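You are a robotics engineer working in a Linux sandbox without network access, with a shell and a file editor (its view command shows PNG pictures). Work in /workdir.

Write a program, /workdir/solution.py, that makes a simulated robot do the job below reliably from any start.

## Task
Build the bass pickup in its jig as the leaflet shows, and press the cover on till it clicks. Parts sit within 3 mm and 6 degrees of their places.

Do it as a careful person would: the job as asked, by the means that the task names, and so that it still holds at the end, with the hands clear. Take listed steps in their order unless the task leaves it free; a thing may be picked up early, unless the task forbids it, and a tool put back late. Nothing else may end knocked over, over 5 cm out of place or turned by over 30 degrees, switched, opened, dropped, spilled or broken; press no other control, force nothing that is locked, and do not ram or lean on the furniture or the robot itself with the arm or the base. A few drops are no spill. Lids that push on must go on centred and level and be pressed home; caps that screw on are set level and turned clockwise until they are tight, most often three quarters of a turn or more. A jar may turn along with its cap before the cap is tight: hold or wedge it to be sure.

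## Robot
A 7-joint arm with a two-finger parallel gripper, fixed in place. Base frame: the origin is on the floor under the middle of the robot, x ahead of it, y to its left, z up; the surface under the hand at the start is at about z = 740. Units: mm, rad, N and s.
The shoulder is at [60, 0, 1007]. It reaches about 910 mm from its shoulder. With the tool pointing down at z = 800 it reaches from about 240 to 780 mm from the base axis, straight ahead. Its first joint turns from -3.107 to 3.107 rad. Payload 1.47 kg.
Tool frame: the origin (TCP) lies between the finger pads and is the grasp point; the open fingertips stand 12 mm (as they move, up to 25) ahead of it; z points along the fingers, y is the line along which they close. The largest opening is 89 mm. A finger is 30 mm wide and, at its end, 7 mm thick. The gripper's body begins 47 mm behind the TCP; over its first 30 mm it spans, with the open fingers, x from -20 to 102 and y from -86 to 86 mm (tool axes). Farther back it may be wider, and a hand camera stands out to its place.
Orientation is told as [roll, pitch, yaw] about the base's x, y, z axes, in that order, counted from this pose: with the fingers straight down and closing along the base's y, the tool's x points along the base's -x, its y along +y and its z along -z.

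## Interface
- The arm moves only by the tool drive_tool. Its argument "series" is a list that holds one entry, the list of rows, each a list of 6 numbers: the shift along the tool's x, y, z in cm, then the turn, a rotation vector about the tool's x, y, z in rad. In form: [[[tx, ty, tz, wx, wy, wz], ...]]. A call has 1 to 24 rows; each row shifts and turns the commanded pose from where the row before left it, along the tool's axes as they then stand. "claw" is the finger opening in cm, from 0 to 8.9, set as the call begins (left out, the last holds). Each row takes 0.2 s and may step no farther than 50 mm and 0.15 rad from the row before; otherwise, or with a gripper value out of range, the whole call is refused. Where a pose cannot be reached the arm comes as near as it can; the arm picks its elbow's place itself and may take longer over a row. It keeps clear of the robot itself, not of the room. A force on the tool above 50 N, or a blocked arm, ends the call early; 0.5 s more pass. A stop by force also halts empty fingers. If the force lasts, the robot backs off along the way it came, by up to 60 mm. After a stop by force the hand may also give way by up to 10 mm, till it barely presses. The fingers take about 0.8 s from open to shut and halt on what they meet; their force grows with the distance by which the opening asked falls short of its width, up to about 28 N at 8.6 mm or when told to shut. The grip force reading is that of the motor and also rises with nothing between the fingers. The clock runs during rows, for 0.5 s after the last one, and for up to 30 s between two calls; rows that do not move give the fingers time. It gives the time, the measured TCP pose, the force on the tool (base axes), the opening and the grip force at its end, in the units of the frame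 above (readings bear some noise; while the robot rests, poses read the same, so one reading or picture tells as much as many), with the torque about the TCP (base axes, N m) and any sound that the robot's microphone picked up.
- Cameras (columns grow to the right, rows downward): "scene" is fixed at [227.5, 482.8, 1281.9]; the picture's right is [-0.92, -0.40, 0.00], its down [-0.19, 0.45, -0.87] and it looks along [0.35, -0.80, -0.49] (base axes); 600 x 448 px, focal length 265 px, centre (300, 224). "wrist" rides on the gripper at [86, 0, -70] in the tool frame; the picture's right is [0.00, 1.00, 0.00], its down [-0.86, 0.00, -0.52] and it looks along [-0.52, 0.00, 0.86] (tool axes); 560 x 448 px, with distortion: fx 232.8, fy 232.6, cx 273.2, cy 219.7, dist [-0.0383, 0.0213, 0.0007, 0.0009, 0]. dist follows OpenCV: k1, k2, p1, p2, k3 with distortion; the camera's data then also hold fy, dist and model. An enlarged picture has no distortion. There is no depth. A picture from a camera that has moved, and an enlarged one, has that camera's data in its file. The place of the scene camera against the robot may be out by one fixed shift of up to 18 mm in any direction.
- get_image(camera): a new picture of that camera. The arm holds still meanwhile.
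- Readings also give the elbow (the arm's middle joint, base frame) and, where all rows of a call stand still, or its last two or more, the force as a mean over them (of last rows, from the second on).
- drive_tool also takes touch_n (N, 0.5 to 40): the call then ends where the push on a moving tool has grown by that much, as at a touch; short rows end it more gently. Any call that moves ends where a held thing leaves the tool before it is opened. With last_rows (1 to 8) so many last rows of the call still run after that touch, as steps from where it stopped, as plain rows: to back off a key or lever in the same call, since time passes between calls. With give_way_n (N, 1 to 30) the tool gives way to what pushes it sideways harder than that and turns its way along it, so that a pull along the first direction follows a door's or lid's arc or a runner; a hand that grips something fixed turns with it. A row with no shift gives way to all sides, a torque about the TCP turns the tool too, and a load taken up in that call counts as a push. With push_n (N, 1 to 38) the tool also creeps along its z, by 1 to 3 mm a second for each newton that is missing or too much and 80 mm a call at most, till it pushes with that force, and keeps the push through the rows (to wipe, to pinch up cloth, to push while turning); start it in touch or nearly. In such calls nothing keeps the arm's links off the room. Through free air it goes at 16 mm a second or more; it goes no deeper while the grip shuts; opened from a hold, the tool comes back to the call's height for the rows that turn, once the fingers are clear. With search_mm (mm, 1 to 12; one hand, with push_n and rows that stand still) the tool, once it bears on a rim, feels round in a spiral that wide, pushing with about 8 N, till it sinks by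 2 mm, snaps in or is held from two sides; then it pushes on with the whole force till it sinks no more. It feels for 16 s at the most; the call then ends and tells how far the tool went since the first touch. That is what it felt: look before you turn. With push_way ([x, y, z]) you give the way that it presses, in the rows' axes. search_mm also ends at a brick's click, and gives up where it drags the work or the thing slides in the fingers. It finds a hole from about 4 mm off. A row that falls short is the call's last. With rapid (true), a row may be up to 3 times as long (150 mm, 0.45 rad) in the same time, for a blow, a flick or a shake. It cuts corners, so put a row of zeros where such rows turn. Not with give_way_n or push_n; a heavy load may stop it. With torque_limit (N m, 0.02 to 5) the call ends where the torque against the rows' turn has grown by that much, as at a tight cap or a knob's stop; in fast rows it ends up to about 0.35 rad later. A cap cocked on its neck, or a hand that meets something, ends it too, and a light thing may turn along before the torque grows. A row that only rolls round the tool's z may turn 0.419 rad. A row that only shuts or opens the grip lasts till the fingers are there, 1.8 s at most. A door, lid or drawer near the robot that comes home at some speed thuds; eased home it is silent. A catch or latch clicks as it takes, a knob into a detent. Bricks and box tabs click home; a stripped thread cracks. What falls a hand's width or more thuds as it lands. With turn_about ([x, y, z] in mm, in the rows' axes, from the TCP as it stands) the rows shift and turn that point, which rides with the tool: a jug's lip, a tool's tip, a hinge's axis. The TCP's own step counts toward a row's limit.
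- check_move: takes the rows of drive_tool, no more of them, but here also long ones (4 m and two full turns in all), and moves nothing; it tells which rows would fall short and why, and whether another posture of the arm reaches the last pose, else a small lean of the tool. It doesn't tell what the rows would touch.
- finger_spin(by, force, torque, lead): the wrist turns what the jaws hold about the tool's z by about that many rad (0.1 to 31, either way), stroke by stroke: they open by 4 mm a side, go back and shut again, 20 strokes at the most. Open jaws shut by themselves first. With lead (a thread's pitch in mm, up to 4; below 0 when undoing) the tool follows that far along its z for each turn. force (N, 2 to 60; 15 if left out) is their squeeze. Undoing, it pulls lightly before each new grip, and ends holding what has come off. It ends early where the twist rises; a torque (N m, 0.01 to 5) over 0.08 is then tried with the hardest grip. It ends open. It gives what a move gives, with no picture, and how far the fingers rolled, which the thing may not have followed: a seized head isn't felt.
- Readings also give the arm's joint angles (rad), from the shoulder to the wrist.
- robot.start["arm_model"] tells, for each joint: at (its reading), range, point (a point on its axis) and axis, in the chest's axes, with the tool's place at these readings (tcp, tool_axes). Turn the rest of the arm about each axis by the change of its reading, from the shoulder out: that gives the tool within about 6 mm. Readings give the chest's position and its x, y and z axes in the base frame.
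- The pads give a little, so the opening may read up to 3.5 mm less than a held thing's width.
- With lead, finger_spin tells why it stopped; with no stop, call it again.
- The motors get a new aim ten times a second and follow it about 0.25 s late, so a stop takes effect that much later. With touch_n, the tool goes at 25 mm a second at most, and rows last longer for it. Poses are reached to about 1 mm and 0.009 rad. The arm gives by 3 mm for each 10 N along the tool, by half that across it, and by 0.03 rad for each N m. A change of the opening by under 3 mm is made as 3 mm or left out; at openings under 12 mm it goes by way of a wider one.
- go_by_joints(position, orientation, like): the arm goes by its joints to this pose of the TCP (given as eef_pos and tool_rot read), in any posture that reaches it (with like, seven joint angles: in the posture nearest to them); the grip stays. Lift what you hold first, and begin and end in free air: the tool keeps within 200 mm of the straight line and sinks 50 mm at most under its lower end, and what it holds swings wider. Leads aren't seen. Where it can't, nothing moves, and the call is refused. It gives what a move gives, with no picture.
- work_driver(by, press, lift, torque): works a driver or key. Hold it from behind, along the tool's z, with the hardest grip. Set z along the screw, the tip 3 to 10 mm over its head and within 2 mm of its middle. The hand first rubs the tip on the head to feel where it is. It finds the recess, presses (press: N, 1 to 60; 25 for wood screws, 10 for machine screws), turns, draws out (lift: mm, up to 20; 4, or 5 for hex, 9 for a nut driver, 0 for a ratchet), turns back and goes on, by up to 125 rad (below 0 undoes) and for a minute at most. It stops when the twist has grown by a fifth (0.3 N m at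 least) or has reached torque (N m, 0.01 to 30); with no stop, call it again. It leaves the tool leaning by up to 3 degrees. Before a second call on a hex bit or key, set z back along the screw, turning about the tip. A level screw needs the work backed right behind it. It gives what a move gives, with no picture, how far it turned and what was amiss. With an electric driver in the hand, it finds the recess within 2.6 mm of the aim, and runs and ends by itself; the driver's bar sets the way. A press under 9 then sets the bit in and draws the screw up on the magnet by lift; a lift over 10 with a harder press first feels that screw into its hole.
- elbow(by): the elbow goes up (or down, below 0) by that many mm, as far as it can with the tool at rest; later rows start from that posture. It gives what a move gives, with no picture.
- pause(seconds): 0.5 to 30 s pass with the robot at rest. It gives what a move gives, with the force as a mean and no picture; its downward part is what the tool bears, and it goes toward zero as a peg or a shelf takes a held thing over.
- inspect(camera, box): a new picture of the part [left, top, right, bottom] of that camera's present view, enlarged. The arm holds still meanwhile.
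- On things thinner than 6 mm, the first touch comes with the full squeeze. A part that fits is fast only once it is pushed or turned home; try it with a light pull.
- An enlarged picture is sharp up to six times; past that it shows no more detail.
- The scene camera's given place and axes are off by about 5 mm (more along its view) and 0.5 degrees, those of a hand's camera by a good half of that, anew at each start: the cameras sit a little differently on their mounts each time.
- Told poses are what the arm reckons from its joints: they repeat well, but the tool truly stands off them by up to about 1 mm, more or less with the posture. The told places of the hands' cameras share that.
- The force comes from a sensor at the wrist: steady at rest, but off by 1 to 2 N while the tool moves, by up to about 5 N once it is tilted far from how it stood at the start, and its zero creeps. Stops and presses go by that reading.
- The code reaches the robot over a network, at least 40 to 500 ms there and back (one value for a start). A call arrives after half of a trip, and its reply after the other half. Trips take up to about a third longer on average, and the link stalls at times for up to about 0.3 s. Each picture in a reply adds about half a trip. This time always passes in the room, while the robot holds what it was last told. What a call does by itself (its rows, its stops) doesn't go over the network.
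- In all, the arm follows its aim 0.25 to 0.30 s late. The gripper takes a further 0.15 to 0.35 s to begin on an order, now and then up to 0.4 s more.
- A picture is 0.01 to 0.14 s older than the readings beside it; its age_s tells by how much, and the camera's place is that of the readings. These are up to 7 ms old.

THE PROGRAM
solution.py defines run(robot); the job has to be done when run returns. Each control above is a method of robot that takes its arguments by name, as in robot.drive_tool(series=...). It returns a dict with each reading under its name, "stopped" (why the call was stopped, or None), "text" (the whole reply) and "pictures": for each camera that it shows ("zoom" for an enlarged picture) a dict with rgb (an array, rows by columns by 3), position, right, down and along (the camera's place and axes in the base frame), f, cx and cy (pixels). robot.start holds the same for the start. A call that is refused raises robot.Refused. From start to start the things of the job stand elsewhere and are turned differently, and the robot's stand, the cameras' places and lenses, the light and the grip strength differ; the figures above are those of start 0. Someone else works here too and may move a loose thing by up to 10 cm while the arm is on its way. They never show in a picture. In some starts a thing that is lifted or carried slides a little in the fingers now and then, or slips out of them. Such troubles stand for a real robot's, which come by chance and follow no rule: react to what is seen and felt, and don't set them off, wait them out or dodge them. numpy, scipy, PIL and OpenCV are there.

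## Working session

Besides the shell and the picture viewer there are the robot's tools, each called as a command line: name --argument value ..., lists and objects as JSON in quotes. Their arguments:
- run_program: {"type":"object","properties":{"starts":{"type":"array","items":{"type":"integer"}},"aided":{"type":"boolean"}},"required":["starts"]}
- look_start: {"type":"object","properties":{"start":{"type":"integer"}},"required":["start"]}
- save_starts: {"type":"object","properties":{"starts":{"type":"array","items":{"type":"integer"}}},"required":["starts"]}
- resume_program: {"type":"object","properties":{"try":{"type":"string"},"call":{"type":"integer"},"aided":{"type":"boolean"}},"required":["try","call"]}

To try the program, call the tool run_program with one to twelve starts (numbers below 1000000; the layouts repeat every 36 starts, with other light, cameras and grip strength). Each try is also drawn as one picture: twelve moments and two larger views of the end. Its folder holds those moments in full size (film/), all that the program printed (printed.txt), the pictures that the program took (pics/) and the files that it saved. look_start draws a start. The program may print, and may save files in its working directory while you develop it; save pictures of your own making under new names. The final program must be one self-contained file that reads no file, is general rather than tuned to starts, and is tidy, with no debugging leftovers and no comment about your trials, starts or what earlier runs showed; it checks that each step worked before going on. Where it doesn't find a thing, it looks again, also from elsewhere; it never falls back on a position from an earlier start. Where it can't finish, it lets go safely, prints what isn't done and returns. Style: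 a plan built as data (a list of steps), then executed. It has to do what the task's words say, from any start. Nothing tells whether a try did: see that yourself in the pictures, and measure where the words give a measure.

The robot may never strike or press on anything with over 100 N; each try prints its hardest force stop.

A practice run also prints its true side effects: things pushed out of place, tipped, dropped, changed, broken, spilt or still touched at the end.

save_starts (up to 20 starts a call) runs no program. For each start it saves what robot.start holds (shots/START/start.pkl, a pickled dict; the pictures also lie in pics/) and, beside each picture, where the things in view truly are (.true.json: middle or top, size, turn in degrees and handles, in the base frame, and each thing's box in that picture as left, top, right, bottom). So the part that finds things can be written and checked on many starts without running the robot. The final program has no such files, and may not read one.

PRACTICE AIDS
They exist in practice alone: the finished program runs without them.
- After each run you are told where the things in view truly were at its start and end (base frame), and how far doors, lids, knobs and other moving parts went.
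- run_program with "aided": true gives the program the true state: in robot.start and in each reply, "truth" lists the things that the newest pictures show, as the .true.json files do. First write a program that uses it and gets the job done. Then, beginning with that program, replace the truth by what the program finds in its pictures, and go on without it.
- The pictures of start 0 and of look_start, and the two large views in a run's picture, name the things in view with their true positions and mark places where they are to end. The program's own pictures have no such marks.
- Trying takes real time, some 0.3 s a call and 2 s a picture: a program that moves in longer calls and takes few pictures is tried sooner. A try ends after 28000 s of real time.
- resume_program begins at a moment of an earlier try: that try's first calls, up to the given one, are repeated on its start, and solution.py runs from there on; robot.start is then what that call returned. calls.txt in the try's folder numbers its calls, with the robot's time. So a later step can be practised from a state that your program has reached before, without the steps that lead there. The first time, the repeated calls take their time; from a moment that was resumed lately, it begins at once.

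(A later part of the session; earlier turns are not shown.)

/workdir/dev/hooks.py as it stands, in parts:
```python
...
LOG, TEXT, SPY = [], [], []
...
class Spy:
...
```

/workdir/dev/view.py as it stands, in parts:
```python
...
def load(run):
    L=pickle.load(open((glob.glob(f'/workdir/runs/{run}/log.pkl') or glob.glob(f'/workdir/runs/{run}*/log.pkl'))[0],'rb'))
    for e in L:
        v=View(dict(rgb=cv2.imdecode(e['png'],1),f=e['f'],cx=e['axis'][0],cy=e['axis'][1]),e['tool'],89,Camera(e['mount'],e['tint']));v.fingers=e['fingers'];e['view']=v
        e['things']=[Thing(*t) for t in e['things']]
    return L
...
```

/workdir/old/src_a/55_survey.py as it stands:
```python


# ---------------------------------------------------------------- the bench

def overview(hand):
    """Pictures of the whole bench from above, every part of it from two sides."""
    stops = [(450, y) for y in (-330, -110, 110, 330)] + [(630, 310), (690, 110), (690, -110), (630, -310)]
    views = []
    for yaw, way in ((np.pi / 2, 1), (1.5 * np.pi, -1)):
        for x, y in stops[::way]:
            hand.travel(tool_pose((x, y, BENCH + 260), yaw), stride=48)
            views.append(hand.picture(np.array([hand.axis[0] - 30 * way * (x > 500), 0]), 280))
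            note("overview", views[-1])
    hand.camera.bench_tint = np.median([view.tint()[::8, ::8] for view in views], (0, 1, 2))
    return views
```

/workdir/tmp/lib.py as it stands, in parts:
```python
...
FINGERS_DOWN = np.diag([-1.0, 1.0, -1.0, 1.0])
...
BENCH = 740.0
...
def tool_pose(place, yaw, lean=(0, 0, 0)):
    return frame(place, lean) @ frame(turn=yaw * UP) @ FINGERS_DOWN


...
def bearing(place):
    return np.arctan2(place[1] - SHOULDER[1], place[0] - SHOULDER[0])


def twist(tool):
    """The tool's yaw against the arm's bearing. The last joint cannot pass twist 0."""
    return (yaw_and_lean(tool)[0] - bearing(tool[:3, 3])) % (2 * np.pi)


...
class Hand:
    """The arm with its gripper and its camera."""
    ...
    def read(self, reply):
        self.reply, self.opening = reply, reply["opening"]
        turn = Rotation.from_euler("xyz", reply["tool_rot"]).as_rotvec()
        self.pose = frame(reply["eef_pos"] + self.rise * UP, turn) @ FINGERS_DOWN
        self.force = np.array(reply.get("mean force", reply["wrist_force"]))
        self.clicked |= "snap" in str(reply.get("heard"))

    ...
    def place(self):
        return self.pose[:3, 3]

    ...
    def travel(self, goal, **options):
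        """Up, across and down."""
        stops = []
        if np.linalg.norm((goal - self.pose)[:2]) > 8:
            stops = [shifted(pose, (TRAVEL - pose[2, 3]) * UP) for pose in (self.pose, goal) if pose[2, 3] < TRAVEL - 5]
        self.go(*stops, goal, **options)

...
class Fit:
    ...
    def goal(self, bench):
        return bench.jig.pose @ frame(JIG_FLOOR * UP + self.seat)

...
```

```bash
cd /workdir && cat src/55_survey.py src/60_grasps.py
```

```text
# ---------------------------------------------------------------- the bench

STOCK = {"stand": 1, "cover": 1, "plate": 1, "rest": 1, "coil": 2, "magnet": 1, "pole": 8}


def overview(hand):
    """Pictures of the whole bench from above, every part of it from two sides."""
    stops = [(450, y) for y in (-330, -110, 110, 330)] + [(630, 310), (690, 110), (690, -110), (630, -310)]
    views = []
    for yaw, way in ((np.pi / 2, 1), (1.5 * np.pi, -1)):
        for x, y in stops[::way]:
            hand.travel(tool_pose((x, y, BENCH + 260), yaw), stride=48, within=40)
            views.append(hand.picture(np.array([hand.axis[0] - 30 * way * (x > 500), 0]), 280))
            note("overview", views[-1])
    hand.camera.bench_tint = np.median([view.tint()[::8, ::8] for view in views], (0, 1, 2))
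    return views


class Bench:
    """What stands where."""

    def __init__(self, hand):
        self.hand, self.jig, self.things = hand, None, []
        self.clutter = np.empty((0, 3))     # points on top of all else that is in the way
        self.patches = []                   # cells of small things that are not recognised
        self.sound = False                  # all has been as expected since the last survey
        self.fresh = False                  # nothing has been moved since the last survey

    def loose(self, kind):
        return [thing for thing in self.things if thing.kind == kind and not thing.placed]

    def missing(self, kind):
        return STOCK[kind] - sum(thing.kind == kind for thing in self.things)

    def others(self, thing):
        return [other for other in self.things if other is not thing]

    def survey(self, wanted):
        """Finds everything anew, and takes more pains over poles and the wanted kind."""
        views = overview(self.hand)
        if self.jig is None:
            self.jig = set_up(self.hand, Ground(views))
        ground = Ground(views, [self.jig, *(thing for thing in self.things if thing.placed)])
        self.things = ground.known
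        for kind in STOCK:
            ground.find(kind, self.missing(kind))
        self.chart(ground)
        for kind in dict.fromkeys((wanted, "pole")):
            self.hunt(kind, ground)
        self.chart(ground)
        self.sound = self.fresh = True
        say("survey", " ".join(f"{t.kind}({t.centre[0]:.0f},{t.centre[1]:.0f},{np.degrees(tilt(t.pose)):.0f})" for t in self.things if not t.placed))

    def chart(self, ground):
        """Takes large unknown things to rise as steeply as the leaflet, and small ones to be low."""
        large, self.patches = ground.remainder()
        heights = np.where(large, 30 + 1.75 * CELL * ndimage.distance_transform_edt(large), 11.0 * sum(self.patches))
        points = np.dstack([CELLS, BENCH + heights])
        self.clutter = np.vstack([points[::2, ::2][large[::2, ::2]], points[(heights > 0) & ~large]])

    def hunt(self, kind, ground):
        """Takes close looks for missing things: at unknown patches, then on top of other things."""
        shape = SHAPES[kind]
        spacing = 2.0 if shape.round else 3.0
        areas = [around(CELLS[cells].mean(0), np.ptp(CELLS[cells], axis=0).max() / 4 + 10, spacing) for cells in self.patches[:8]]
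        for thing in sorted(self.things, key=lambda t: t.shape.size[0] * t.shape.size[1]):
            if not thing.placed and not thing.shape.round:
                length, width = thing.shape.size[:2]
                areas.append(apply(thing.pose, [(*p, 0) for p in grid(span(length / 2, spacing), span(width / 2, spacing))])[:, :2])
        for area in areas:
            if self.missing(kind) and (thing := self.examine(kind, area)):
                ground.add(thing)

    def examine(self, kind, area):
        """Looks from two sides for a thing of the kind whose middle is in the area."""
        boxes = boxes_of(self.things)
        places = on_top(area, boxes)
        view = self.look_down(places, np.pi / 2, SHAPES[kind].size[0] / 2 + 10)
        pose, share = search(SHAPES[kind], places, view, boxes)
        thing = Thing(kind, pose)
        note("examine", view, [thing], share)
        if share < 0.4 or box_distance(thing.centre[None], boxes)[0] < 1:
            return None
        thing.pose, share = locate(thing, view, boxes)
        view = self.look_down(thing.skin(), 1.25 * np.pi, 15)
        pose, second = locate(thing, view, boxes)
        note("second look", view, [Thing(kind, pose)], second)
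        say("examine", kind, show(thing.pose), round(share, 2), show(pose), round(second, 2))
        if min(share, second) > LIKELY and np.linalg.norm(apply(pose, thing.shape.middle) - thing.centre) < 5:
            thing.pose = better((thing.pose, share), (pose, second))[0]
            return thing
        return None

    def look_down(self, points, turn, margin):
        """A close picture of the points, with the tool at that twist."""
        place = (points.min(0) + points.max(0)) / 2
        place[2] = TRAVEL
        place[:2] = SHOULDER[:2] + (place - SHOULDER)[:2] * np.clip(np.hypot(*(place - SHOULDER)[:2]), 290, 680) / np.hypot(*(place - SHOULDER)[:2])
        self.hand.travel(tool_pose(place, bearing(place) + turn), claw=8.9, within=20)
        return self.hand.look(points, margin)

    def free_spots(self, thing):
        """Places within easy reach that lie far from everything, the roomiest first."""
        spots = np.array(grid(range(360, 641, 20), range(-380, 301, 20)), float)
        taken = np.vstack([self.clutter, *(other.skin() for other in self.others(thing))])
        room = KDTree(taken[:, :2]).query(spots)[0]
        merit = np.minimum(room, 110) - 0.05 * np.linalg.norm(spots - self.jig.centre[:2], axis=1)
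        return [(*spots[i], BENCH) for i in np.argsort(-merit)[:60:6]]


# ---------------------------------------------------------------- choosing a grasp

@dataclass
class Handling:
    depth: float        # how far the fingertips reach down the part's sides
    spare: float        # how much wider than the part the fingers open
    offset: float       # how far off its middle ...
    pitch: float        # ... and how slanted it may be held when it goes into its seat
    hover: float        # height over the seat for the last look


HANDLING = {
    "plate": Handling(4.0, 7, 3.5, 0.04, 12),
    "magnet": Handling(5.7, 10, 19, 0.3, 12),
    "coil": Handling(7.0, 10, 23, 0.3, 16),
    "pole": Handling(9.5, 10, 3.5, 0.16, 25),
    "cover": Handling(12.0, 10, 25, 0.3, 28),
}


@dataclass
class Grasp:
    tool: np.ndarray
    way: np.ndarray     # the direction in which the tool comes in
    opening: float
    width: float
    to_floor: bool      # the fingertips go on until they touch what the thing lies on
    direct: bool = False    # the part can go straight into its seat
    cost: float = 0.0


def attitude(thing):
    """The pose of the thing's middle with its axes renamed so that z is nearest to upright, and its size along them."""
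    axes, size = thing.pose[:3, :3], np.array(thing.shape.size)
    if thing.shape.round and tilt(thing.pose) > 1.1:
        side = unit(np.cross(UP, axes[:, 2]))
        axes, size = np.column_stack([axes[:, 2], side, np.cross(axes[:, 2], side)]), size[::-1]
    elif not thing.shape.round and abs(axes[2, 1]) > abs(axes[2, 2]):
        axes, size = axes[:, (0, 2, 1)] * (1, -1, 1), size[[0, 2, 1]]
    pose = frame(thing.centre)
    pose[:3, :3] = axes if axes[2, 2] > 0 else axes * (1, -1, -1)
    return pose, size


def squeezed(thing, tool):
    """The thing's pose in the tool frame, once the pads have centred and squared it."""
    hold = inverse(tool) @ thing.pose @ frame(thing.shape.middle)
    axes, closing = hold[:3, :3], np.array([0.0, 1.0, 0.0])
    if thing.shape.round and abs(axes[1, 2]) < 0.7:
        along = unit(axes[:, 2] * (1, 0, 1))
        axes = np.column_stack([np.cross(closing, along), closing, along])
    across = axes[:, np.abs(axes[1]).argmax()]
    axes = frame(turn=turn_between(across * np.sign(across[1]), closing))[:3, :3] @ axes
    hold[:3, :3] = max((axes * flip for flip in thing.shape.flips), key=lambda a: np.diag(a) @ (-0.1, 0.1, -1))
    hold[1, 3] = 0
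    return hold @ frame(-thing.shape.middle)


def fit_for_seat(kind, hold):
    """Whether a part that is held like this can go straight into its seat."""
    handling, size = HANDLING[kind], SHAPES[kind].size
    tips = apply(inverse(hold), (0, 0, fingertip(size[1])))
    return (abs(hold[1, 1]) > 0.95 and -hold[2, 2] > np.cos(handling.pitch) and abs(tips[0]) < handling.offset
            and size[2] - tips[2] < handling.depth + (1.0 if kind == "plate" else 3.0))


def grip_choices(shape, size):
    """Ways to set the fingers on a thing of that size: cost, spin, offset along it, pitch and roll."""
    standing, lying = shape.round and size[2] > size[0], shape.round and size[2] < size[0]
    choices, rolls = [], 0.35 if size[2] > 10 and not shape.round else 0.0
    for spin in np.arange(0, 2 * np.pi, np.pi / (12 if standing else 2)):
        length, width = size[:2] if abs(np.cos(spin)) > 0.5 else size[1::-1]
        if width < 80:
            offsets = span(12, 3) if length < 15 else span(length / 2 + 3, 6)
            choices += [(abs(offset) / min(length / 2, 20) + 5 * abs(pitch) + 10 * abs(roll) + lying, spin, offset, pitch, roll)
                        for offset, pitch, roll in itertools.product(offsets, span(0.35, 0.07), span(rolls, 0.07))]
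        if lying and length > width:        # steeply slanted, so that it can be stood up
            choices.append((0.0, spin, 6.2 - length / 2, -np.pi / 3, 0.0))
    return sorted(choices)


def grasps(thing):
    """The ways to take the thing that are within reach, each after a cost that none of the later ones is below."""
    middle, size = attitude(thing)
    handling = HANDLING[thing.kind]
    to_floor = thing.shape.round and size[2] < size[0] or thing.kind == "plate" and tilt(middle) < 0.05
    depth = size[2] if to_floor else max(handling.depth, 5.5)
    floor = thing.skin()[:, 2].min() + (0 if to_floor else 1.0)
    for base, spin, offset, pitch, roll in grip_choices(thing.shape, size):
        length, width = size[:2] if abs(np.cos(spin)) > 0.5 else size[1::-1]
        side = np.sign(pitch) * (length > 15)       # slanted fingers take a long thing with their lower corner
        lead = 9 * side * (abs(pitch) < 1)
        tool = (middle @ frame(turn=spin * UP) @ frame((offset + lead, 0, size[2] / 2 - depth), (roll, pitch, 0))
                @ FINGERS_DOWN @ frame((15 * side, 0, -fingertip(width))))
        if not in_reach(tool):
            continue
        for spare in (handling.spare, 5):
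            tips = apply(tool, [(x, y * ((width + spare) / 2 + 7), fingertip(width)) for x, y in grid((-15, 15), (-1, 1))])
            raised = max(0, floor - tips[:, 2].min())
            if depth - raised - abs(roll) * width / 2 > 2.2 and in_reach(shifted(tool, (TRAVEL - tool[2, 3]) * UP)):
                grasp = Grasp(shifted(tool, raised * UP), -middle[:3, 2], width + spare, width, to_floor)
                grasp.direct = abs(roll) < 0.2 and fit_for_seat(thing.kind, squeezed(thing, grasp.tool))
                grasp.cost = base + 0.1 * abs(twist(tool) - np.pi / 2) + 0.5 * (spare == 5) + 3 * (not grasp.direct)
                yield base, grasp


def room(tool, opening, shut, points):
    """How near the hand comes to the points. The body counts as 4 mm larger than it is."""
    distances = []
    for boxes, margin in ((finger_boxes(tool, opening, shut), 0), (body_boxes(tool), 4)):
        ends = corners(boxes)
        near = points[((points > ends.min(0) - 12) & (points < ends.max(0) + 12)).all(1)]
        distances.append(box_distance(near, boxes).min() - margin if len(near) else 8.0)
    return min(distances)


def bears_on(other, thing):
    """Whether the other thing would be upset when the thing is lifted."""
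    middle, size = attitude(thing)
    if other.shape.round:
        over = (middle, -size / 2 - 1.5, size / 2 + (1.5, 1.5, 30))
    else:
        over = (middle, size / 2 * (-1, -1, 1) + (1, 1, -1.5), size / 2 + (-1, -1, 30))
    return other.centre[2] > thing.centre[2] + 1 and box_distance(other.skin(), [over]).min() < 0


def choose_grasp(bench, thing, keep=(), failed=()):
    """The best grasp, and the parts that have to be moved away before it."""
    others = bench.others(thing)
    movable = [other for other in others if other.kind in HANDLING and not other.placed and other not in keep]
    fixed = np.vstack([bench.clutter, *(other.skin() for other in others if other not in movable)])
    fixed = fixed[np.linalg.norm(fixed - thing.centre, axis=1) < 130 + 2 * (fixed[:, 2] - BENCH)]
    skins = {other: other.skin() for other in movable if np.linalg.norm(other.centre - thing.centre) < 160}
    on_it = {other for other in skins if bears_on(other, thing)}
    best, least = None, np.inf
    for base, grasp in grasps(thing):
        if base + 4 * len(on_it) >= least:
            break
        hand = shifted(grasp.tool, -1.5 * grasp.way), grasp.opening, grasp.width
        if grasp.cost >= least or (free := room(*hand, fixed)) < 0.7:
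            continue
        rooms = {other: room(*hand, skin) for other, skin in skins.items()}
        in_way = on_it | {other for other in rooms if rooms[other] < 1.2}
        free = min([free, *(rooms[other] for other in rooms if other not in in_way)])
        cost = (grasp.cost + 4 * len(in_way) + 0.4 * max(0, 5 - free)
                + 2 * sum(np.abs(grasp.tool - tool)[:3].max() < 3 and np.abs(grasp.tool - tool)[:3, :3].max() < 0.06 for tool in failed))
        if cost < least:
            best, least = (grasp, [other for other in skins if other in in_way]), cost
    if best is None:
        raise Trouble(f"there is no room to take the {thing.kind}")
    return best


def choose_parking(bench, thing, hold):
    """A pose on a free spot in which the held thing can be let go: upright if that can be, else flat as it is held."""
    points = np.vstack([bench.clutter, *(other.skin() for other in bench.others(thing))])
    width = np.abs(hold[1, :3]) @ thing.shape.size
    flat = inverse(attitude(Thing(thing.kind, FINGERS_DOWN @ hold))[0]) @ FINGERS_DOWN @ hold
    for axes in (np.eye(3), flat[:3, :3]):
        for spot in bench.free_spots(thing):
            for turn in (0.5, 0.75, 1, 1.5, 0):
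                pose = resting(thing.shape, [spot], turns(yaws=(bearing(spot) + turn * np.pi,)) @ axes)[0]
                tool = pose @ inverse(hold)
                if (tool[2, 2] < -0.4 and in_reach(tool) and room(tool, width + 10, width, points) > 6
                        and corners(body_boxes(tool))[:, 2].min() > BENCH + 8):
                    return pose
    raise Trouble(f"there is no room to put the {thing.kind} down")
```

```bash
cd /workdir && cat src/70_work.py src/80_plan.py
```

```text
# ---------------------------------------------------------------- moving parts

class Worker:
    """Takes parts, carries them and sets them down."""

    def __init__(self, robot):
        self.hand = Hand(robot)
        self.bench = Bench(self.hand)
        self.held = self.hold = None    # the thing in the fingers and its pose in the tool frame
        self.failed = []                # tool poses of grasps that came to nothing

    @property
    def held_width(self):
        return np.abs(self.hold[1, :3]) @ self.held.shape.size

    def check_grip(self):
        if abs(self.hand.opening - self.held_width + 0.5) > 2.5:
            kind, self.held = self.held.kind, None
            raise Trouble(f"the {kind} is not in the fingers")

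    def fetch(self, thing, keep=()):
        """Moves away what hinders, checks from close by where the thing is, and takes it."""
        hand, bench = self.hand, self.bench
        grasp, in_way = choose_grasp(bench, thing, keep, self.failed)
        for looks in range(6):
            hand.travel(shifted(grasp.tool, 45 * UP), claw=grasp.opening / 10, within=8)
            self.look_at(thing)
            grasp, in_way = choose_grasp(bench, thing, keep, self.failed)
            if in_way:
                self.fetch(in_way[0], (*keep, thing))
                self.park()
            elif looks or np.linalg.norm(turn_of(inverse(hand.pose) @ grasp.tool)) < 0.4:
                self.take(thing, grasp)
                return grasp
        raise Trouble(f"the {thing.kind} is hemmed in")

    def look_at(self, thing):
        view = self.hand.look(thing.skin(), 14)
        boxes = boxes_of(self.bench.others(thing))
        pose, share = locate(thing, view, boxes)
        note("look", view, [Thing(thing.kind, pose)], share)
        say("look", thing.kind, show(pose), round(share, 2), "moved", (pose - thing.pose)[:3, 3])
        if share < LIKELY:
            raise Trouble(f"the {thing.kind} is not where it was")
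        thing.pose = pose

    def take(self, thing, grasp):
        hand = self.hand
        self.failed.append(grasp.tool)
        self.bench.fresh = False
        hand.go(shifted(grasp.tool, 45 * UP), shifted(grasp.tool, -(attitude(thing)[1][2] / 2 + 16) * grasp.way), claw=grasp.opening / 10)
        hand.touch(grasp.tool[:3, 3] + 4 * grasp.to_floor * grasp.way - hand.place)
        short = (grasp.tool[:3, 3] - hand.place) @ grasp.way
        say("down", f"cost {grasp.cost:.1f} lean {np.degrees(tilt(grasp.tool)):.0f} twist {twist(grasp.tool):.1f} open {grasp.opening:.0f}", hand.place - grasp.tool[:3, 3], hand.force)
        if short > 1.8:
            raise Trouble(f"the fingers do not get down beside the {thing.kind}")
        self.held, self.hold = thing, squeezed(thing, hand.pose)
        hand.grip(0)
        say("grip", hand.opening, hand.force)
        self.check_grip()
        hand.shift(-25 * grasp.way)
        self.check_grip()
        self.failed.pop()

    def hover(self, goal, height):
        """Carries the held thing to that height over the goal and sees how it sits in the fingers."""
        hand, thing = self.hand, self.held
        hand.travel(shifted(goal, height * UP) @ inverse(self.hold), stride=25)
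        self.check_grip()
        thing.pose = hand.pose @ self.hold
        view = hand.look(thing.skin(), 12)
        slack = (3, 0.3, 0.7, 0.01, 0.03, 0.01)
        pose, share = fit(thing.shape, thing.pose, view, slack, 1.5, axes=hand.pose)
        if share < PLAIN:
            slid = variations(thing.pose, hand.pose @ frame((0, 0, 20)), x=span(12, 1.2), z=span(7, 1), ry=span(0.36, 0.04))
            other = best_fit(thing.shape, slid, view, slack, 1.0, view.fingers, hand.pose)
            if other[1] > share + 0.08:
                pose, share = other
        note("hover", view, [Thing(thing.kind, pose)], share)
        say("hover", thing.kind, round(share, 2), "slid", (inverse(hand.pose) @ pose - self.hold)[:3, 3], turn_of(inverse(thing.pose) @ pose) * 1000)
        if share > 0.5:
            thing.pose, self.hold = pose, inverse(hand.pose) @ pose
        return share > 0.5

    def release(self, spare):
        thing = self.held
        thing.pose = self.hand.pose @ self.hold
        self.hand.grip(self.held_width + spare)
        self.held = None
        self.hand.shift(45 * UP)

    def park(self):
        """Sets the held thing down on a free spot."""
        hand, thing = self.hand, self.held
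        self.hover(choose_parking(self.bench, thing, self.hold), 20)
        goal = choose_parking(self.bench, thing, self.hold)
        aim = goal @ inverse(self.hold)
        hand.go(shifted(aim, 10 * UP))
        hand.touch(aim[:3, 3] - 5 * UP - hand.place, 2.0)
        say("park", thing.kind, show(goal), hand.place - aim[:3, 3], hand.force)
        self.check_grip()
        self.release(10)
        thing.pose = goal

    def seat(self, goal, ledge):
        """Lowers the held part into its seat, as far as the fingertips get above the ledge (a height).
        Tells whether it was let go there."""
        hand, thing = self.hand, self.held
        handling = HANDLING[thing.kind]
        for _ in range(3):
            if not self.hover(goal, handling.hover) or not fit_for_seat(thing.kind, self.hold):
                return False
            aim = goal @ inverse(self.hold)
            hand.go(shifted(aim, handling.hover * UP))
            fall = max(0.0, ledge - corners(finger_boxes(aim, self.held_width))[:, 2].min())
            hand.touch(aim[:3, 3] + (fall - 2) * UP - hand.place)
            enough = aim[2, 3] + fall + (2.0 if fall or thing.kind == "cover" else 0.9)
            say("touch", hand.place - aim[:3, 3], f"fall {fall:.1f}", hand.force)
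            self.check_grip()
            if hand.place[2] > enough:
                hand.drive([np.zeros(6)] * 2, push_n=8, search_mm=2)
                say("search", hand.place - aim[:3, 3], hand.force)
                self.check_grip()
            if hand.place[2] < enough + 0.5:
                self.release(min(8, handling.spare))
                return True
            hand.shift((aim[2, 3] + handling.hover - hand.place[2]) * UP)
        raise Trouble(f"the {thing.kind} does not go into its seat")

    def press(self, place, opening, force):
        """Presses on that place with the fingertips, and tells how much higher it then is."""
        hand = self.hand
        aim = tool_pose(place + fingertip(opening) * UP, heading(self.bench.jig.pose))
        hand.travel(shifted(aim, 18 * UP), claw=opening / 10)
        if hand.touch(aim[:3, 3] - 3 * UP - hand.place):
            hand.drive([np.zeros(6)] * 6, push_n=force)
        higher = hand.place[2] - aim[2, 3]
        say("press", force, round(higher, 2), hand.force, hand.clicked)
        hand.shift(45 * UP)
        return higher

    def recover(self):
        """Puts down what is still held and backs off."""
        hand = self.hand
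        self.bench.sound = False
        if self.held:
            try:
                self.check_grip()
                self.park()
            except Trouble:
                self.lower()
        if hand.place[2] < TRAVEL - 10:
            hand.grip(hand.opening + 6)
            hand.shift((TRAVEL - hand.place[2]) * UP)

    def lower(self):
        """Sets the held thing down right where it is."""
        if self.held:
            self.hand.touch((BENCH - self.hand.place[2]) * UP)
            self.release(10)


# ---------------------------------------------------------------- the plan

@dataclass
class Fit:
    """A part goes into its seat."""
    name: str
    kind: str
    seat: tuple             # from the middle of the plate's underside
    ledge: float = -99.0    # where the fingertips come to rest if the part has to drop the last bit

    def goal(self, bench):
        return bench.jig.pose @ frame(JIG_FLOOR * UP + self.seat)

    def do(self, worker):
        bench = worker.bench
        if not bench.sound or not bench.loose(self.kind):
            if bench.jig and self.is_done(worker):
                return
            bench.survey(self.kind)
        if not bench.loose(self.kind):
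            raise Trouble(f"no {self.kind} is to be seen")
        goal = self.goal(bench)
        thing = easiest(bench, bench.loose(self.kind), worker.failed)
        for _ in range(4):
            if worker.fetch(thing).direct and worker.seat(goal, goal[2, 3] - self.seat[2] + self.ledge):
                break
            worker.park()
        else:
            raise Trouble(f"the {self.kind} cannot be taken the right way")
        bench.things.remove(thing)
        if not self.is_done(worker):
            raise Trouble(f"the {self.kind} is not in its seat")

    def is_done(self, worker):
        """Looks whether the part is in its seat, and presses it home if it stands high."""
        hand, bench = worker.hand, worker.bench
        goal, shape = self.goal(bench), SHAPES[self.kind]
        boxes = boxes_of(thing for thing in bench.things if thing.placed)
        for pressed in (False, True):
            hand.travel(tool_pose(apply(goal, (0, 0, shape.size[2] + 60)), heading(goal)), claw=4.0 if shape.round else 8.0, within=8)
            view = hand.look(apply(goal, shape.skin), 14)
            guesses = variations(goal, goal, x=span(1, 1), y=span(1, 1), z=np.arange(0, 14, 1.0))
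            pose, share = best_fit(shape, guesses, view, (0.5, 0.5, 3, *[0.005 if shape.round else 0.05] * 3), 0.8, boxes)
            note("placed", view, [Thing(self.kind, pose)], share)
            misses = apply(inverse(goal) @ pose, shape.skin) - shape.skin
            say("placed", self.kind, round(share, 2), misses.mean(0), np.abs(misses).max(0))
            if share < LIKELY or np.abs(misses[:, :2]).max() > 2.2:
                return False
            if np.abs(misses[:, 2]).max() < 2.3:
                bench.things.append(Thing(self.kind, goal, placed=True))
                return True
            if not pressed:
                worker.press(apply(goal, shape.size[2] * UP), 0 if shape.round else 12, 6)
        return False


@dataclass
class Click:
    """The cover is pressed on until it clicks."""
    name: str

    def do(self, worker):
        cover = next(thing for thing in worker.bench.things if thing.placed and thing.kind == "cover")
        for along, force in ((0, 20), (0, 32), (25, 32), (-25, 32)):
            worker.press(apply(cover.pose, (along, 0, cover.shape.size[2])), 38, force)
            if worker.hand.clicked:
                return
        raise Trouble("the cover does not click")


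def easiest(bench, things, failed):
    """The thing that takes the least to get at."""
    efforts = dict.fromkeys(things, np.inf)
    for thing in things if len(things) > 1 else ():
        with suppress(Trouble):
            grasp, in_way = choose_grasp(bench, thing, failed=failed)
            efforts[thing] = grasp.cost + 4 * len(in_way)
        if efforts[thing] < 1:
            break
    return min(things, key=efforts.get)


PLAN = [
    Fit("plate into the jig", "plate", (0, 0, 0)),
    Fit("magnet into the plate's recess", "magnet", (0, 0, RECESS_FLOOR)),
    Fit("far coil onto its pins", "coil", (0, -ROW, COLLAR_TOP)),
    Fit("near coil onto its pins", "coil", (0, ROW, COLLAR_TOP), COIL_TOP),
    *(Fit(f"pole {number} into the {coil} coil", "pole", (x, y, PLATE_TOP), COIL_TOP)
      for coil, y in (("far", -ROW), ("near", ROW)) for number, x in enumerate(HOLES, 1)),
    Fit("cover over the coils", "cover", (0, 0, PLATE_TOP)),
    Click("press the cover till it clicks"),
]
TRIES = 6


def carry_out(step, worker):
    for _ in range(TRIES):
        try:
            step.do(worker)
            return True
        except Trouble as trouble:
            print(f"{step.name}: {trouble}")
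            say("TROUBLE", step.name, trouble)
            with suppress(Trouble):
                worker.recover()
    return False


def run(robot):
    worker = Worker(robot)
    left = list(PLAN)
    while left and carry_out(left[0], worker):
        left.pop(0)
    with suppress(Trouble):
        worker.hand.shift(100 * UP, stride=25, claw=8.9)
    print("Not done: " + "; ".join(step.name for step in left) if left else "The pickup is built.")
```

```bash
cd /workdir && cat dev/hooks.py dev/build.sh dev/digest.py dev/lg.sh dev/pick.py dev/view.py dev/evalfind2.py dev/evalplan.py dev/tools.py dev/sub.py; ls runs/016 | head -20; ls runs/016/* | head -40; python -c "
import pickle
s=pickle.load(open('shots/0/start.pkl','rb'))
print(s.keys())
import json
print(json.dumps(s['arm_model'],default=lambda a:a.tolist()))
"
```

```text
# ================================================================ dev hooks
import pickle, time as _time, traceback
np.set_printoptions(precision=1, suppress=True, linewidth=200)
LOG, TEXT, SPY = [], [], []
def show(T): return f"{T[:3,3]} yaw {np.degrees(heading(T)):.1f} tilt {np.degrees(tilt(T)):.1f}"
def note(tag, view, things=(), share=None):
    if tag == 'guess': return
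    LOG.append(dict(tag=tag, png=cv2.imencode('.png', view.rgb)[1], f=view.focus, axis=view.axis, tool=view.tool, mount=view.camera.mount,
                    tint=view.camera.bench_tint, fingers=view.fingers, things=[(t.kind, t.pose.copy()) for t in things], share=share))
def say(*a):
    TEXT.append(f"[{SPY[0].calls} p{len(LOG) - 1}] " + " ".join(str(x) for x in a))
    open('log.txt', 'a').write(TEXT[-1] + "\n")
class Spy:
    def __init__(self, robot):
        self.robot, self.start, self.Refused, self.calls = robot, robot.start, robot.Refused, 0
    def __getattr__(self, name):
        def call(**kw):
            self.calls += 1
            o = getattr(self.robot, name)(**kw)
            if o.get('heard') or (o.get('stopped') and 'touch_n' not in kw) or 'left the tool' in str(o.get('stopped')): say('EVENT', o.get('heard'), str(o.get('stopped'))[:90], o['eef_pos'])
            return o
        return call
_run, _Worker, WORKER = run, Worker, []
def Worker(robot):
    WORKER.append(_Worker(robot)); return WORKER[0]
def run(robot):
    SPY.append(Spy(robot)); t0 = _time.process_time()
    try: _run(SPY[0])
    finally:
        w = WORKER[0]; say('cpu', round(_time.process_time() - t0))
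        pickle.dump(LOG, open('log.pkl', 'wb'))
        pickle.dump(dict(mount=w.hand.camera.mount, tint=w.hand.camera.bench_tint, jig=w.bench.jig and w.bench.jig.pose, truth=[]), open('more.pkl', 'wb'))
#!/bin/bash
cd /workdir; cat src/*.py dev/hooks.py "$@" > solution.py; python3 -m py_compile solution.py && wc -l solution.py
import sys,glob,re
run=sys.argv[1]
for d in sorted(glob.glob(f'/workdir/runs/{run}_start*'),key=lambda d:int(d.split('start')[1])):
    s=int(d.split('start')[1])
    try: L=open(d+'/log.txt').read().splitlines()
    except FileNotFoundError: print(s,'no log'); continue
    P=open(d+'/printed.txt').read().strip().splitlines()
    n=lambda k:sum(f'] {k}' in l for l in L)
    print(f"== {s} (L{s%36}) {P[-1][:50] if P else ''} | surveys {n('survey')} parks {n('park')} searches {n('search')} presses {n('press')} {L[-1]}")
    for l in L:
        if ('TROUBLE' in l or 'EVENT' in l and 'snap' not in l or 'miss' in l) and not (L.index(l)>0 and 'press' in L[L.index(l)-1] and 'EVENT' in l):
            print('  ',re.sub('; the commanded pose.*one','',l)[:150])
#!/bin/bash
# lg.sh RUN START FROM TO : log lines for calls FROM..TO
awk -v a=$3 -v b=$4 '{n=substr($1,2)+0} n>=a && n<=b && !/\] miss/' /workdir/runs/$1_start$2/log.txt | cut -c1-${5:-150}
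import sys; sys.path.insert(0,'/workdir')
from dev.tools import *
from dev.view import load
# pick.py RUN k cols start:idx,idx start:idx ... ; a trailing p = plain
run,k,cols=sys.argv[1],float(sys.argv[2]),int(sys.argv[3]); ims=[]
for a in sys.argv[4:]:
    s,idx=a.split(':'); L=load(f'{run}_start{s}')
    for i in idx.split(','):
        e=L[int(i.rstrip('p'))]; ims.append(label(overlay(e['view'],[] if i.endswith('p') else e['things'],k),f"{s}:{i} {e['tag']} {'' if e['share'] is None else round(e['share'],2)}"))
sheet(ims,cols)
import sys; sys.path.insert(0,'/workdir')
from dev.tools import *
def load(run):
    L=pickle.load(open((glob.glob(f'/workdir/runs/{run}/log.pkl') or glob.glob(f'/workdir/runs/{run}*/log.pkl'))[0],'rb'))
    for e in L:
        v=View(dict(rgb=cv2.imdecode(e['png'],1),f=e['f'],cx=e['axis'][0],cy=e['axis'][1]),e['tool'],89,Camera(e['mount'],e['tint']));v.fingers=e['fingers'];e['view']=v
        e['things']=[Thing(*t) for t in e['things']]
    return L
if __name__=='__main__':
    L=load(sys.argv[1])
    if len(sys.argv)==2:
        print(' | '.join(f"{i} {e['tag']} {e['things'][0].kind if e['things'] else ''} {'' if e['share'] is None else round(e['share'],2)}" for i,e in enumerate(L)))
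    else:
        idx=[]
        for a in sys.argv[2].split(','):
            idx+=list(range(int(a.split('-')[0]),min(len(L),int(a.split('-')[-1])+1)))
        k=float(sys.argv[3]) if len(sys.argv)>3 else 1.0; plain=len(sys.argv)>4
        sheet([label(overlay(L[i]['view'],[] if plain else L[i]['things'],k),f"{i} {L[i]['tag']} {'' if L[i]['share'] is None else round(L[i]['share'],2)}") for i in idx],min(len(idx),max(1,int(3.2/k))))
import sys,time; sys.path.insert(0,'/workdir')
from dev.evalfind import *
ims=[]
for s in sys.argv[1:]:
    V,jig,T=data(s); t0=time.time(); NOTES.clear()
    G=Ground(V,[jig])
    for kind,n in (('stand',1),('cover',1),('plate',1),('rest',1),('coil',2),('magnet',1),('pole',8)):
        G.find(kind,n)
    big,small=G.remainder()
    print(s,f'{time.time()-t0:.0f}s',' '.join(f"{t.kind[:3]}{err(t,T)}" for t in G.known[1:]),[(CELLS[m].mean(0).round().tolist(),int(m.sum()*4)) for m in small])
    im=np.zeros((*CELLS.shape[:2],3),np.uint8); im[big]=(90,90,90); im[G.unseen]=(40,40,90)
    for m in small: im[m]=(0,255,255)
    for t in G.known:
        c=np.int32((corners(t.boxes()[:1])[:,:2]-CELLS[0,0])/CELL)[:,::-1].copy(); cv2.polylines(im,[cv2.convexHull(c)],True,(0,255,0),1)
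    ims.append(label(im[::-1,::-1].copy(),s))
sheet(ims,3)
import sys,time; sys.path.insert(0,'/workdir')
from dev.evalfind import *
import layouts
def world(i):
    import os
    T=[t for t in layouts.things(i) if t['name'] in KINDS]
    if os.path.exists(f'/workdir/runs/014_start{i}/more.pkl') and i!=9: T=[t for t in pickle.load(open(f'/workdir/runs/014_start{i}/more.pkl','rb'))['truth'] if t['name'] in KINDS]
    b=Bench(None); b.things=[Thing(KINDS[t['name']],frame((*t['centre'][:2],t['foot_top_z'][0]),np.radians(t['yaw'])*UP)) for t in T if not t['tilt']]
    r=[t for t in b.things if t.kind=='rest' and abs(np.cos(heading(t.pose)))<.02]; s=[t for t in b.things if t.kind=='stand' and abs(np.cos(heading(t.pose)))<.02]
    p=s[0].pose[:3,3]+(39,-186,0) if s else r[0].pose[:3,3]+(64,159,0) if r else None
    if p is None: return None
    b.jig=Thing('jig',frame(p,np.pi/2*UP)); b.things.append(b.jig); return b
for i in map(int,sys.argv[1:]) if len(sys.argv)>1 else range(36):
    b=world(i); out=[]; t0=time.time()
    if b is None: print(i,'no jig'); continue
    for kind in ('plate','magnet','coil','pole','cover'):
        while b.loose(kind):
            t=b.loose(kind)[0]
            try:
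                g,w=choose_grasp(b,t)
                if g.cost>.7 or w:
                    h=squeezed(t,g.tool); out.append(f"{kind} c{g.cost:.1f} lean{np.degrees(tilt(g.tool)):.0f} x{h[0,3]:.0f} o{g.opening-g.width:.0f} {'' if fit_for_seat(kind,h) else 'REGRASP'}{[o.kind for o in w] or ''}")
                    if not fit_for_seat(kind,h): choose_parking(b,t,h)
            except Trouble as e: out.append(f'!!{e}')
            b.things.remove(t)
    print(i,f'{time.time()-t0:.0f}s',' | '.join(out))
import sys,glob,pickle
sys.path.insert(0,'/workdir')
import numpy as np, cv2
np.set_printoptions(precision=2,suppress=True,linewidth=170)
_src="".join(open(f).read() for f in sorted(glob.glob("/workdir/src/*.py")))+"\nNOTES=[]\ndef say(*a): print(*a)\ndef show(T): return f'{T[:3,3]} yaw {np.degrees(heading(T)):.1f} tilt {np.degrees(tilt(T)):.1f}'\ndef note(tag,view,things=(),share=None): NOTES.append((tag,view,[Thing(t.kind,t.pose.copy()) for t in things],share))\n"
open('/workdir/tmp/lib.py','w').write(_src)
sys.path.insert(0,'/workdir/tmp')
from lib import *
def overlay(view,things,k=1.5,boxes=()):
    im=cv2.resize(view.rgb,None,fx=k,fy=k,interpolation=cv2.INTER_CUBIC)[:,:,::-1].copy()
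    for t in things:
        P,u,n,sh=(a[0] for a in view.outline(t.shape,t.pose[None]))
        sh&=~view.hidden(P,[*view.fingers,*boxes])
        for p in u[sh]: cv2.circle(im,tuple(int(x) for x in((p+.5)*k-.5)*8),7,(255,255,0),-1,cv2.LINE_AA,3)
    return im
def sheet(ims,cols=3,out='/workdir/tmp/a.png'):
    h=max(i.shape[0] for i in ims);w=max(i.shape[1] for i in ims);M=np.zeros((h*((len(ims)+cols-1)//cols),w*cols,3),np.uint8)
    for k,i in enumerate(ims): M[k//cols*h:k//cols*h+i.shape[0],k%cols*w:k%cols*w+i.shape[1]]=i
    cv2.imwrite(out,M)
def label(im,s): cv2.putText(im,s,(4,16),0,.5,(0,255,255),1,cv2.LINE_AA);return im
def show(T): return f"{T[:3,3]} yaw {np.degrees(heading(T)):.1f} tilt {np.degrees(tilt(T)):.1f}"
def sub(f,a,b,n=1):
    s=open(f).read(); assert a in s,(f,a); assert n==0 or s.count(a)==n,(f,a,s.count(a)); open(f,'w').write(s.replace(a,b))
dict_keys(['stopped', 'text', 'time', 'eef_pos', 'tool_rot', 'wrist_force', 'torque', 'opening', 'finger_force', 'joint angles', 'elbow', 'chest position', 'chest axes', 'pictures', 'arm_model'])
{"at": [-0.93637, -0.1508, -0.03438, 2.14885, -0.00838, 1.14633, 2.17102], "range": [[-3.05433, 3.05433], [-2.02458, 2.05949], [-3.05433, 3.05433], [-0.05236, 3.15905], [-3.05433, 3.05433], [-1.65806, 3.10669], [-3.05433, 3.05433]], "point": [[60.0, 0.0, 0.0], [60.0, 0.0, 0.0], [33.9, 35.5, 289.7], [63.2, -7.4, 297.6], [257.7, -290.9, 226.2], [257.7, -290.9, 226.2], [300.5, -353.4, 129.0]], "axis": [[0.0, 0.0, 1.0], [0.8054, 0.5927, 0.0], [-0.0891, 0.1211, 0.9886], [0.8251, 0.5649, 0.0052], [0.5159, -0.7498, -0.4144], [0.8232, 0.5677, -0.0024], [-0.0035, 0.0009, -1.0]], "slides": [false, false, false, false, false, false, false], "tcp": [300.0, -353.2, -20.8], "tool_axes": [[-1.0, -0.0036, 0.0035], [-0.0036, 1.0, 0.0009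], [-0.0035, 0.0009, -1.0]]}ls: cannot access 'runs/016': No such file or directory
ls: cannot access 'runs/016/*': No such file or directory
```

```bash
cd /workdir && ls runs | tail -14; ls runs/016_start61; head -c 1500 runs/016_start61/calls.txt; echo; head -30 runs/016_start61/log.txt | cut -c1-260; nproc; free -g | head -2
```

```text
014_start9
015_start45
016_start36
016_start46
016_start48
016_start55
016_start57
016_start60
016_start61
016_start62
016_start65
016_start67
016_start69
016_start71
calls.txt
film
film.png
log.pkl
log.txt
more.pkl
pics
printed.txt
solution.py
1 3.4 s drive_tool
2 3.8 s inspect
3 6.3 s drive_tool
4 6.7 s inspect
5 9.2 s drive_tool
6 9.6 s inspect
7 12.1 s drive_tool
8 12.5 s inspect
9 14.9 s drive_tool
10 15.2 s inspect
11 17.8 s drive_tool
12 18.2 s inspect
13 20.5 s drive_tool
14 20.9 s inspect
15 25.4 s drive_tool
16 25.8 s inspect
17 27.1 s drive_tool
18 29.6 s drive_tool
19 31.8 s drive_tool
20 35.4 s drive_tool
21 35.7 s inspect
22 38.1 s drive_tool
23 38.5 s inspect
24 40.9 s drive_tool
25 41.3 s inspect
26 43.7 s drive_tool
27 44.0 s inspect
28 46.4 s drive_tool
29 46.7 s inspect
30 49.1 s drive_tool
31 49.5 s inspect
32 52.0 s drive_tool
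33 52.4 s inspect
34 55.5 s drive_tool
35 55.9 s inspect
36 59.7 s drive_tool
37 61.4 s drive_tool
38 63.4 s drive_tool
39 67.7 s drive_tool
40 68.1 s inspect
41 70.5 s drive_tool
42 70.8 s inspect
43 73.4 s drive_tool
44 73.8 s inspect
45 76.1 s drive_tool
46 76.5 s inspect
47 79.0 s drive_tool
48 79.3 s inspect
49 81.9 s drive_tool
50 82.2 s inspect
51 84.8 s drive_tool
52 85.2 s inspect
53 87.8 s drive_tool
54 88.1 s inspect
55 90.7 s drive_tool
56 93.1 s drive_tool
57 94.8 s drive_tool
58 99.2 s drive_tool
59 99.5 s inspect
60 101.9 s drive_tool
61 102.3 s inspect
62 104.7 s drive_tool
63 105.0 s inspect
64 107.4 s drive_tool
65 107.8 s inspect
66 110.1 s drive_tool
67 110.5 s inspect
68 113.0 s drive_tool
69 113.4 s inspect
70 115.9 s drive_tool
71 116.3 s inspect
72 119.4 s drive_tool
73 119.8 s inspect
74 123.8 s drive_tool
75 125.8 s drive_tool
76 127.5 s drive_too
[17 p7] miss [ 2.  -0.9 -1.1] [-0.   0.   3.1] [-3.058, -1.133, 1.552, 0.958, 1.215, 1.82, 0.644] time: 27.1
eef_pos: [629.1, -308.0, 1001.1]
tool_rot: [-0.009, 0.009, 1.573]
wrist_force: [-0.1, -0.7, 0.0]
torque: [0.11, -0.01, 0.0]
opening: 88.8
finger_force: 0.1
joint angles: [-3.058, -1.133, 1.
[18 p7] miss [ 3.9 -0.8 -0.8] [-0.   0.   2.2] [-3.056, -1.136, 1.546, 0.955, 1.22, 1.826, -0.314] time: 29.6
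eef_pos: [629.2, -306.1, 1000.8]
tool_rot: [0.003, 0.009, 2.534]
wrist_force: [0.2, -0.7, 0.0]
torque: [0.11, 0.02, 0.0]
opening: 88.8
finger_force: 0.0
joint angles: [-3.056, -1.136, 1.546
[19 p7] miss [ 4.2  1.  -1.1] [-0.  -0.   1.5] [-3.053, -1.138, 1.545, 0.955, 1.218, 1.82, -0.995] time: 31.8
eef_pos: [631.0, -305.8, 1001.1]
tool_rot: [0.016, 0.005, -3.065]
wrist_force: [-0.2, -0.5, -0.2]
torque: [0.08, -0.03, 0.0]
opening: 88.8
finger_force: 0.0
joint angles: [-3.053, -1.138, 1
[19 p7] TROUBLE plate into the jig the arm does not get there
[36 p15] miss [ 5.1  0.1 -0.9] [-0.  0.  2.] [-3.058, -1.115, 1.587, 0.951, 1.185, 1.81, -0.51] time: 59.7
eef_pos: [630.1, -304.9, 1000.9]
tool_rot: [0.003, 0.007, 2.738]
wrist_force: [-0.7, -0.9, 0.0]
torque: [0.11, -0.1, -0.01]
2
               total        used        free      shared  buff/cache   available
Mem:               3           0           3           0           0           3
```

```bash
cd /workdir && cat > dev/probe2.py <<'EOF'

def run(robot):
    np.set_printoptions(precision=2, suppress=True, linewidth=200)
    SPY.append(Spy(robot)); hand = Hand(robot)
    J = lambda tag: print(tag, hand.place.round(), np.array(hand.reply["joint angles"]), 'b %.2f' % bearing(hand.place), np.array(hand.reply["elbow"]).round(), hand.reply["time"])
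    J('start')
    stops = [(450, y) for y in (-330, -110, 110, 330)] + [(630, 310), (690, 110), (690, -110), (630, -310)]
    for x, y in stops:
        hand.travel(tool_pose((x, y, BENCH + 260), np.pi / 2), stride=48, within=40); J('go')
    def jump(goal):
        like = [bearing(goal[:3, 3]), 0.3, 0, 1.8, 0, 1.2, np.pi - twist(goal)]
        try:
            r = robot.go_by_joints(position=goal[:3, 3].tolist(), orientation=Rotation.from_matrix((goal @ FINGERS_DOWN)[:3, :3]).as_euler("xyz").tolist(), like=like)
            hand.read(r); J('jump'); return r
        except robot.Refused as e: print('refused', e)
    print(jump(hand.pose)['text'])
    for x, y in stops[::-1]:
        jump(tool_pose((x, y, BENCH + 260), 1.5 * np.pi))
    for p, yaw in (((500, 0, 840), 1.57), ((300, 0, 840), 1.57), ((330, 300, 840), 1.57), ((700, 200, 840), 1.57), ((350, -300, 840), 1.57), ((300, 100, 840), 4), ((650, -200, 840), 1.57), ((420, 0, 800), 1.57), ((380, -150, 800), 4.5), ((400, 200, 840), 1.57), ((700, -100, 840), 1.57)):
        hand.travel(tool_pose(p, yaw), within=40); J('low')
    hand.read(robot.elbow(by=200)); J('elbow'); print(hand.reply['text'])
EOF
dev/build.sh dev/probe2.py
```

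```text
1409 solution.py
```

run_program --starts '[61]'

```text
start 61: the program ran to its end; ended at 93 s after 30 calls; force stops 0; side effects: none; picture: runs/017_start61/film.png
truly, at the start (base frame, mm): pickup base plate middle [637.0, -75.0, 751.0], turned -86.0 degrees; ceramic bar magnet middle [593.0, -194.0, 744.0], turned 60.0 degrees; wound bass coil middle [720.0, -32.0, 746.0], turned 115.0 degrees; wound bass coil middle [613.0, -296.0, 746.0], turned 70.0 degrees; steel pole piece middle [427.0, 41.0, 752.0], turned 56.0 degrees; steel pole piece middle [557.0, 263.0, 751.0], turned -122.0 degrees; steel pole piece middle [618.0, 46.0, 751.0], turned 146.0 degrees; steel pole piece middle [603.0, 87.0, 751.0], turned -71.0 degrees; steel pole piece middle [581.0, 219.0, 751.0], turned -158.0 degrees; steel pole piece middle [444.0, -69.0, 751.0], turned 112.0 degrees; steel pole piece middle [358.0, -96.0, 751.0], turned 86.0 degrees; steel pole piece middle [414.0, -221.0, 751.0], turned -157.0 degrees; bass pickup cover middle [698.0, 111.0, 751.0], turned -59.0 degrees; plate rest middle [482.0, -210.0, 745.0], turned -90.0 degrees; pole piece stand middle [435.0, 119.0, 748.0], turned -56.0 degrees
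truly, at the end (base frame, mm): pickup base plate middle [637.0, -75.0, 751.0], turned -86.0 degrees; ceramic bar magnet middle [593.0, -194.0, 744.0], turned 60.0 degrees; wound bass coil middle [720.0, -32.0, 746.0], turned 115.0 degrees; wound bass coil middle [613.0, -296.0, 746.0], turned 70.0 degrees; steel pole piece middle [427.0, 41.0, 752.0], turned 56.0 degrees; steel pole piece middle [618.0, 46.0, 751.0], turned 146.0 degrees; steel pole piece middle [603.0, 87.0, 751.0], turned -71.0 degrees; steel pole piece middle [581.0, 219.0, 751.0], turned -158.0 degrees; steel pole piece middle [444.0, -69.0, 751.0], turned 112.0 degrees; bass pickup cover middle [698.0, 111.0, 751.0], turned -59.0 degrees; pickup leaflet middle [874.0, -28.0, 873.0], turned -91.0 degrees; plate rest middle [482.0, -210.0, 745.0], turned -90.0 degrees; pole piece stand middle [435.0, 119.0, 748.0], turned -56.0 degrees
0.0, 1007.0]
chest axes: [[1.0, 0.0001, 0.0], [-0.0001, 1.0, 0.0], [0.0, 0.0, 1.0]]
jump [ 630. -310. 1000.] [-0.55  0.68  0.09  0.99 -0.05  1.47 -2.04] b -0.50 [ 254. -113. 1203.] 29.2
jump [ 690. -109. 1000.] [-0.18  0.62  0.01  1.08 -0.01  1.44 -1.74] b -0.17 [ 270.  -37. 1215.] 30.7
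jump [ 690.  111. 1000.] [ 0.12  0.62  0.09  1.08 -0.05  1.44 -1.37] b 0.17 [ 272.   30. 1214.] 32.4
jump [ 630.  311. 1000.] [ 0.48  0.68  0.03  0.99 -0.02  1.47 -1.06] b 0.50 [ 258.  105. 1203.] 34.1
jump [ 450.  330. 1000.] [ 0.59  0.12  0.11  1.81 -0.01  1.22 -0.86] b 0.70 [ 128.   53. 1292.] 37.0
jump [ 450.  111. 1000.] [ 0.28 -0.23 -0.01  2.19 -0.    1.19 -1.29] b 0.28 [  44.   -5. 1304.] 39.4
jump [ 450. -110. 1000.] [-0.25 -0.24 -0.02  2.19 -0.    1.18 -1.84] b -0.28 [  42.    3. 1304.] 41.2
jump [ 450. -328. 1000.] [-0.44  0.12 -0.27  1.8   0.04  1.22 -2.3 ] b -0.70 [ 131.  -50. 1292.] 43.6
low [500.  -2. 839.] [-0.03  0.1   0.03  2.33 -0.01  0.72  1.58] b -0.01 [ 141.   -1. 1294.] 50.2
low [300.  -0. 840.] [-0.1  -0.65  0.13  3.    0.1   0.79  1.5 ] b -0.00 [ -74.   20. 1272.] 52.3
low [331. 300. 841.] [ 0.11 -0.02  0.73  2.46  0.03  0.69  2.39] b 0.84 [  90.   38. 1301.] 55.1
low [700. 199. 841.] [ 0.08  0.86  0.36  1.19 -0.3   1.14  2.02] b 0.30 [ 311.   39. 1162.] 58.4
low [ 352. -300.  842.] [-0.81  0.03  0.01  2.4  -0.01  0.71  0.78] b -0.80 [ 102.  -44. 1298.] 62.9
low [298. 100. 841.] [ 0.12 -0.57  0.32  2.93  0.25  0.77 -0.65] b 0.40 [ -58.    2. 1280.] 67.6
low [ 649. -202.  841.] [-0.32  0.64 -0.01  1.51  0.01  0.99  1.24] b -0.33 [ 266.  -70. 1210.] 72.4
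low [420.   1. 800.] [-0.14 -0.04  0.14  2.64  0.01  0.54  1.57] b 0.00 [ 102.    2. 1302.] 75.5
low [ 380. -150.  800.] [-0.01 -0.06 -0.43  2.66 -0.05  0.54 -1.76] b -0.44 [  90.  -22. 1302.] 82.4
low [399. 201. 840.] [ 0.03 -0.04  0.51  2.49  0.03  0.69  2.08] b 0.54 [  92.   26. 1302.] 88.0
low [ 700. -102.  840.] [-0.3   0.74  0.2   1.35 -0.15  1.05  1.5 ] b -0.16 [ 289.  -60. 1188.] 91.5
elbow [ 700. -102.  839.] [-0.3   0.74  0.2   1.36 -0.15  1.05  1.5 ] b -0.16 [ 289.  -60. 1188.] 92.7
time: 92.7
eef_pos: [699.5, -101.5, 839.3]
tool_rot: [-0.003, -0.005, 1.567]
wrist_force: [-0.1, -0.2, -0.5]
torque: [0.03, -0.02, 0.0]
opening: 88.8
finger_force: 0.1
joint angles: [-0.3, 0.744, 0.199, 1.356, -0.148, 1.054, 1.496]
elbow: [288.8, -60.1, 1188.1]
out of reach, approached as far as the arm can: row 1
chest position: [0.1, -0.0, 1007.0]
chest axes: [[1.0, 0.0, 0.0], [0.0, 1.0, 0.0], [0.0, 0.0, 1.0]]
```

```bash
cd /workdir && head -24 runs/017_start61/printed.txt
```

```text
start [452. -99. 987.] [-1.77 -0.88  1.15  2.16  0.78  1.48  2.23] b -0.25 [ 149.  199. 1210.] 0.0
go [ 450. -330. 1000.] [-2.72 -0.34  1.86  1.79  0.34  1.28  0.62] b -0.70 [ 182.   -1. 1278.] 3.4
go [ 450. -110. 1000.] [-2.42  0.39  2.27  2.18 -0.32  1.23  1.57] b -0.27 [  26.  -84. 1291.] 5.8
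go [ 450.  111. 1000.] [-2.24  0.28  2.58  2.19 -0.16  1.2   1.99] b 0.28 [  58.  -48. 1301.] 7.9
go [ 450.  329. 1000.] [-1.93 -0.13  2.6   1.81  0.08  1.22  2.21] b 0.70 [ 115.   69. 1291.] 10.9
go [ 628.  311. 1000.] [-2.35 -0.72  2.6   0.99  0.34  1.5   1.92] b 0.50 [ 239.  143. 1197.] 13.6
go [ 690.  109. 1000.] [-2.61 -0.71  2.49  1.05  0.41  1.5   1.55] b 0.17 [ 268.   87. 1202.] 15.9
go [ 690. -110. 1000.] [-2.88 -0.75  2.35  1.05  0.5   1.52  1.17] b -0.17 [ 288.   22. 1197.] 18.1
go [ 632. -303.  998.] [-3.06 -1.12  1.58  0.95  1.2   1.81  0.66] b -0.49 [ 328.  -30. 1134.] 20.1
jump [ 632. -303.  998.] [-0.48  0.65 -0.02  1.04  0.02  1.44  1.08] b -0.49 [ 254. -102. 1208.] 24.6
time: 24.6
eef_pos: [632.0, -303.4, 998.4]
tool_rot: [-0.012, 0.0, 1.569]
wrist_force: [0.1, -0.9, 0.0]
torque: [0.13, 0.01, 0.0]
opening: 88.8
finger_force: 0.2
joint angles: [-0.48, 0.653, -0.017, 1.037, 0.017, 1.442, 1.077]
elbow: [254.1, -102.0, 1207.9]
chest position: [0.1, -0.0, 1007.0]
chest axes: [[1.0, 0.0001, 0.0], [-0.0001, 1.0, 0.0], [0.0, 0.0, 1.0]]
jump [ 630. -310. 1000.] [-0.55  0.68  0.09  0.99 -0.05  1.47 -2.04] b -0.50 [ 254. -113. 1203.] 29.2
jump [ 690. -109. 1000.] [-0.18  0.62  0.01  1.08 -0.01  1.44 -1.74] b -0.17 [ 270.  -37. 1215.] 30.7
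jump [ 690.  111. 1000.] [ 0.12  0.62  0.09  1.08 -0.05  1.44 -1.37] b 0.17 [ 272.   30. 1214.] 32.4
```

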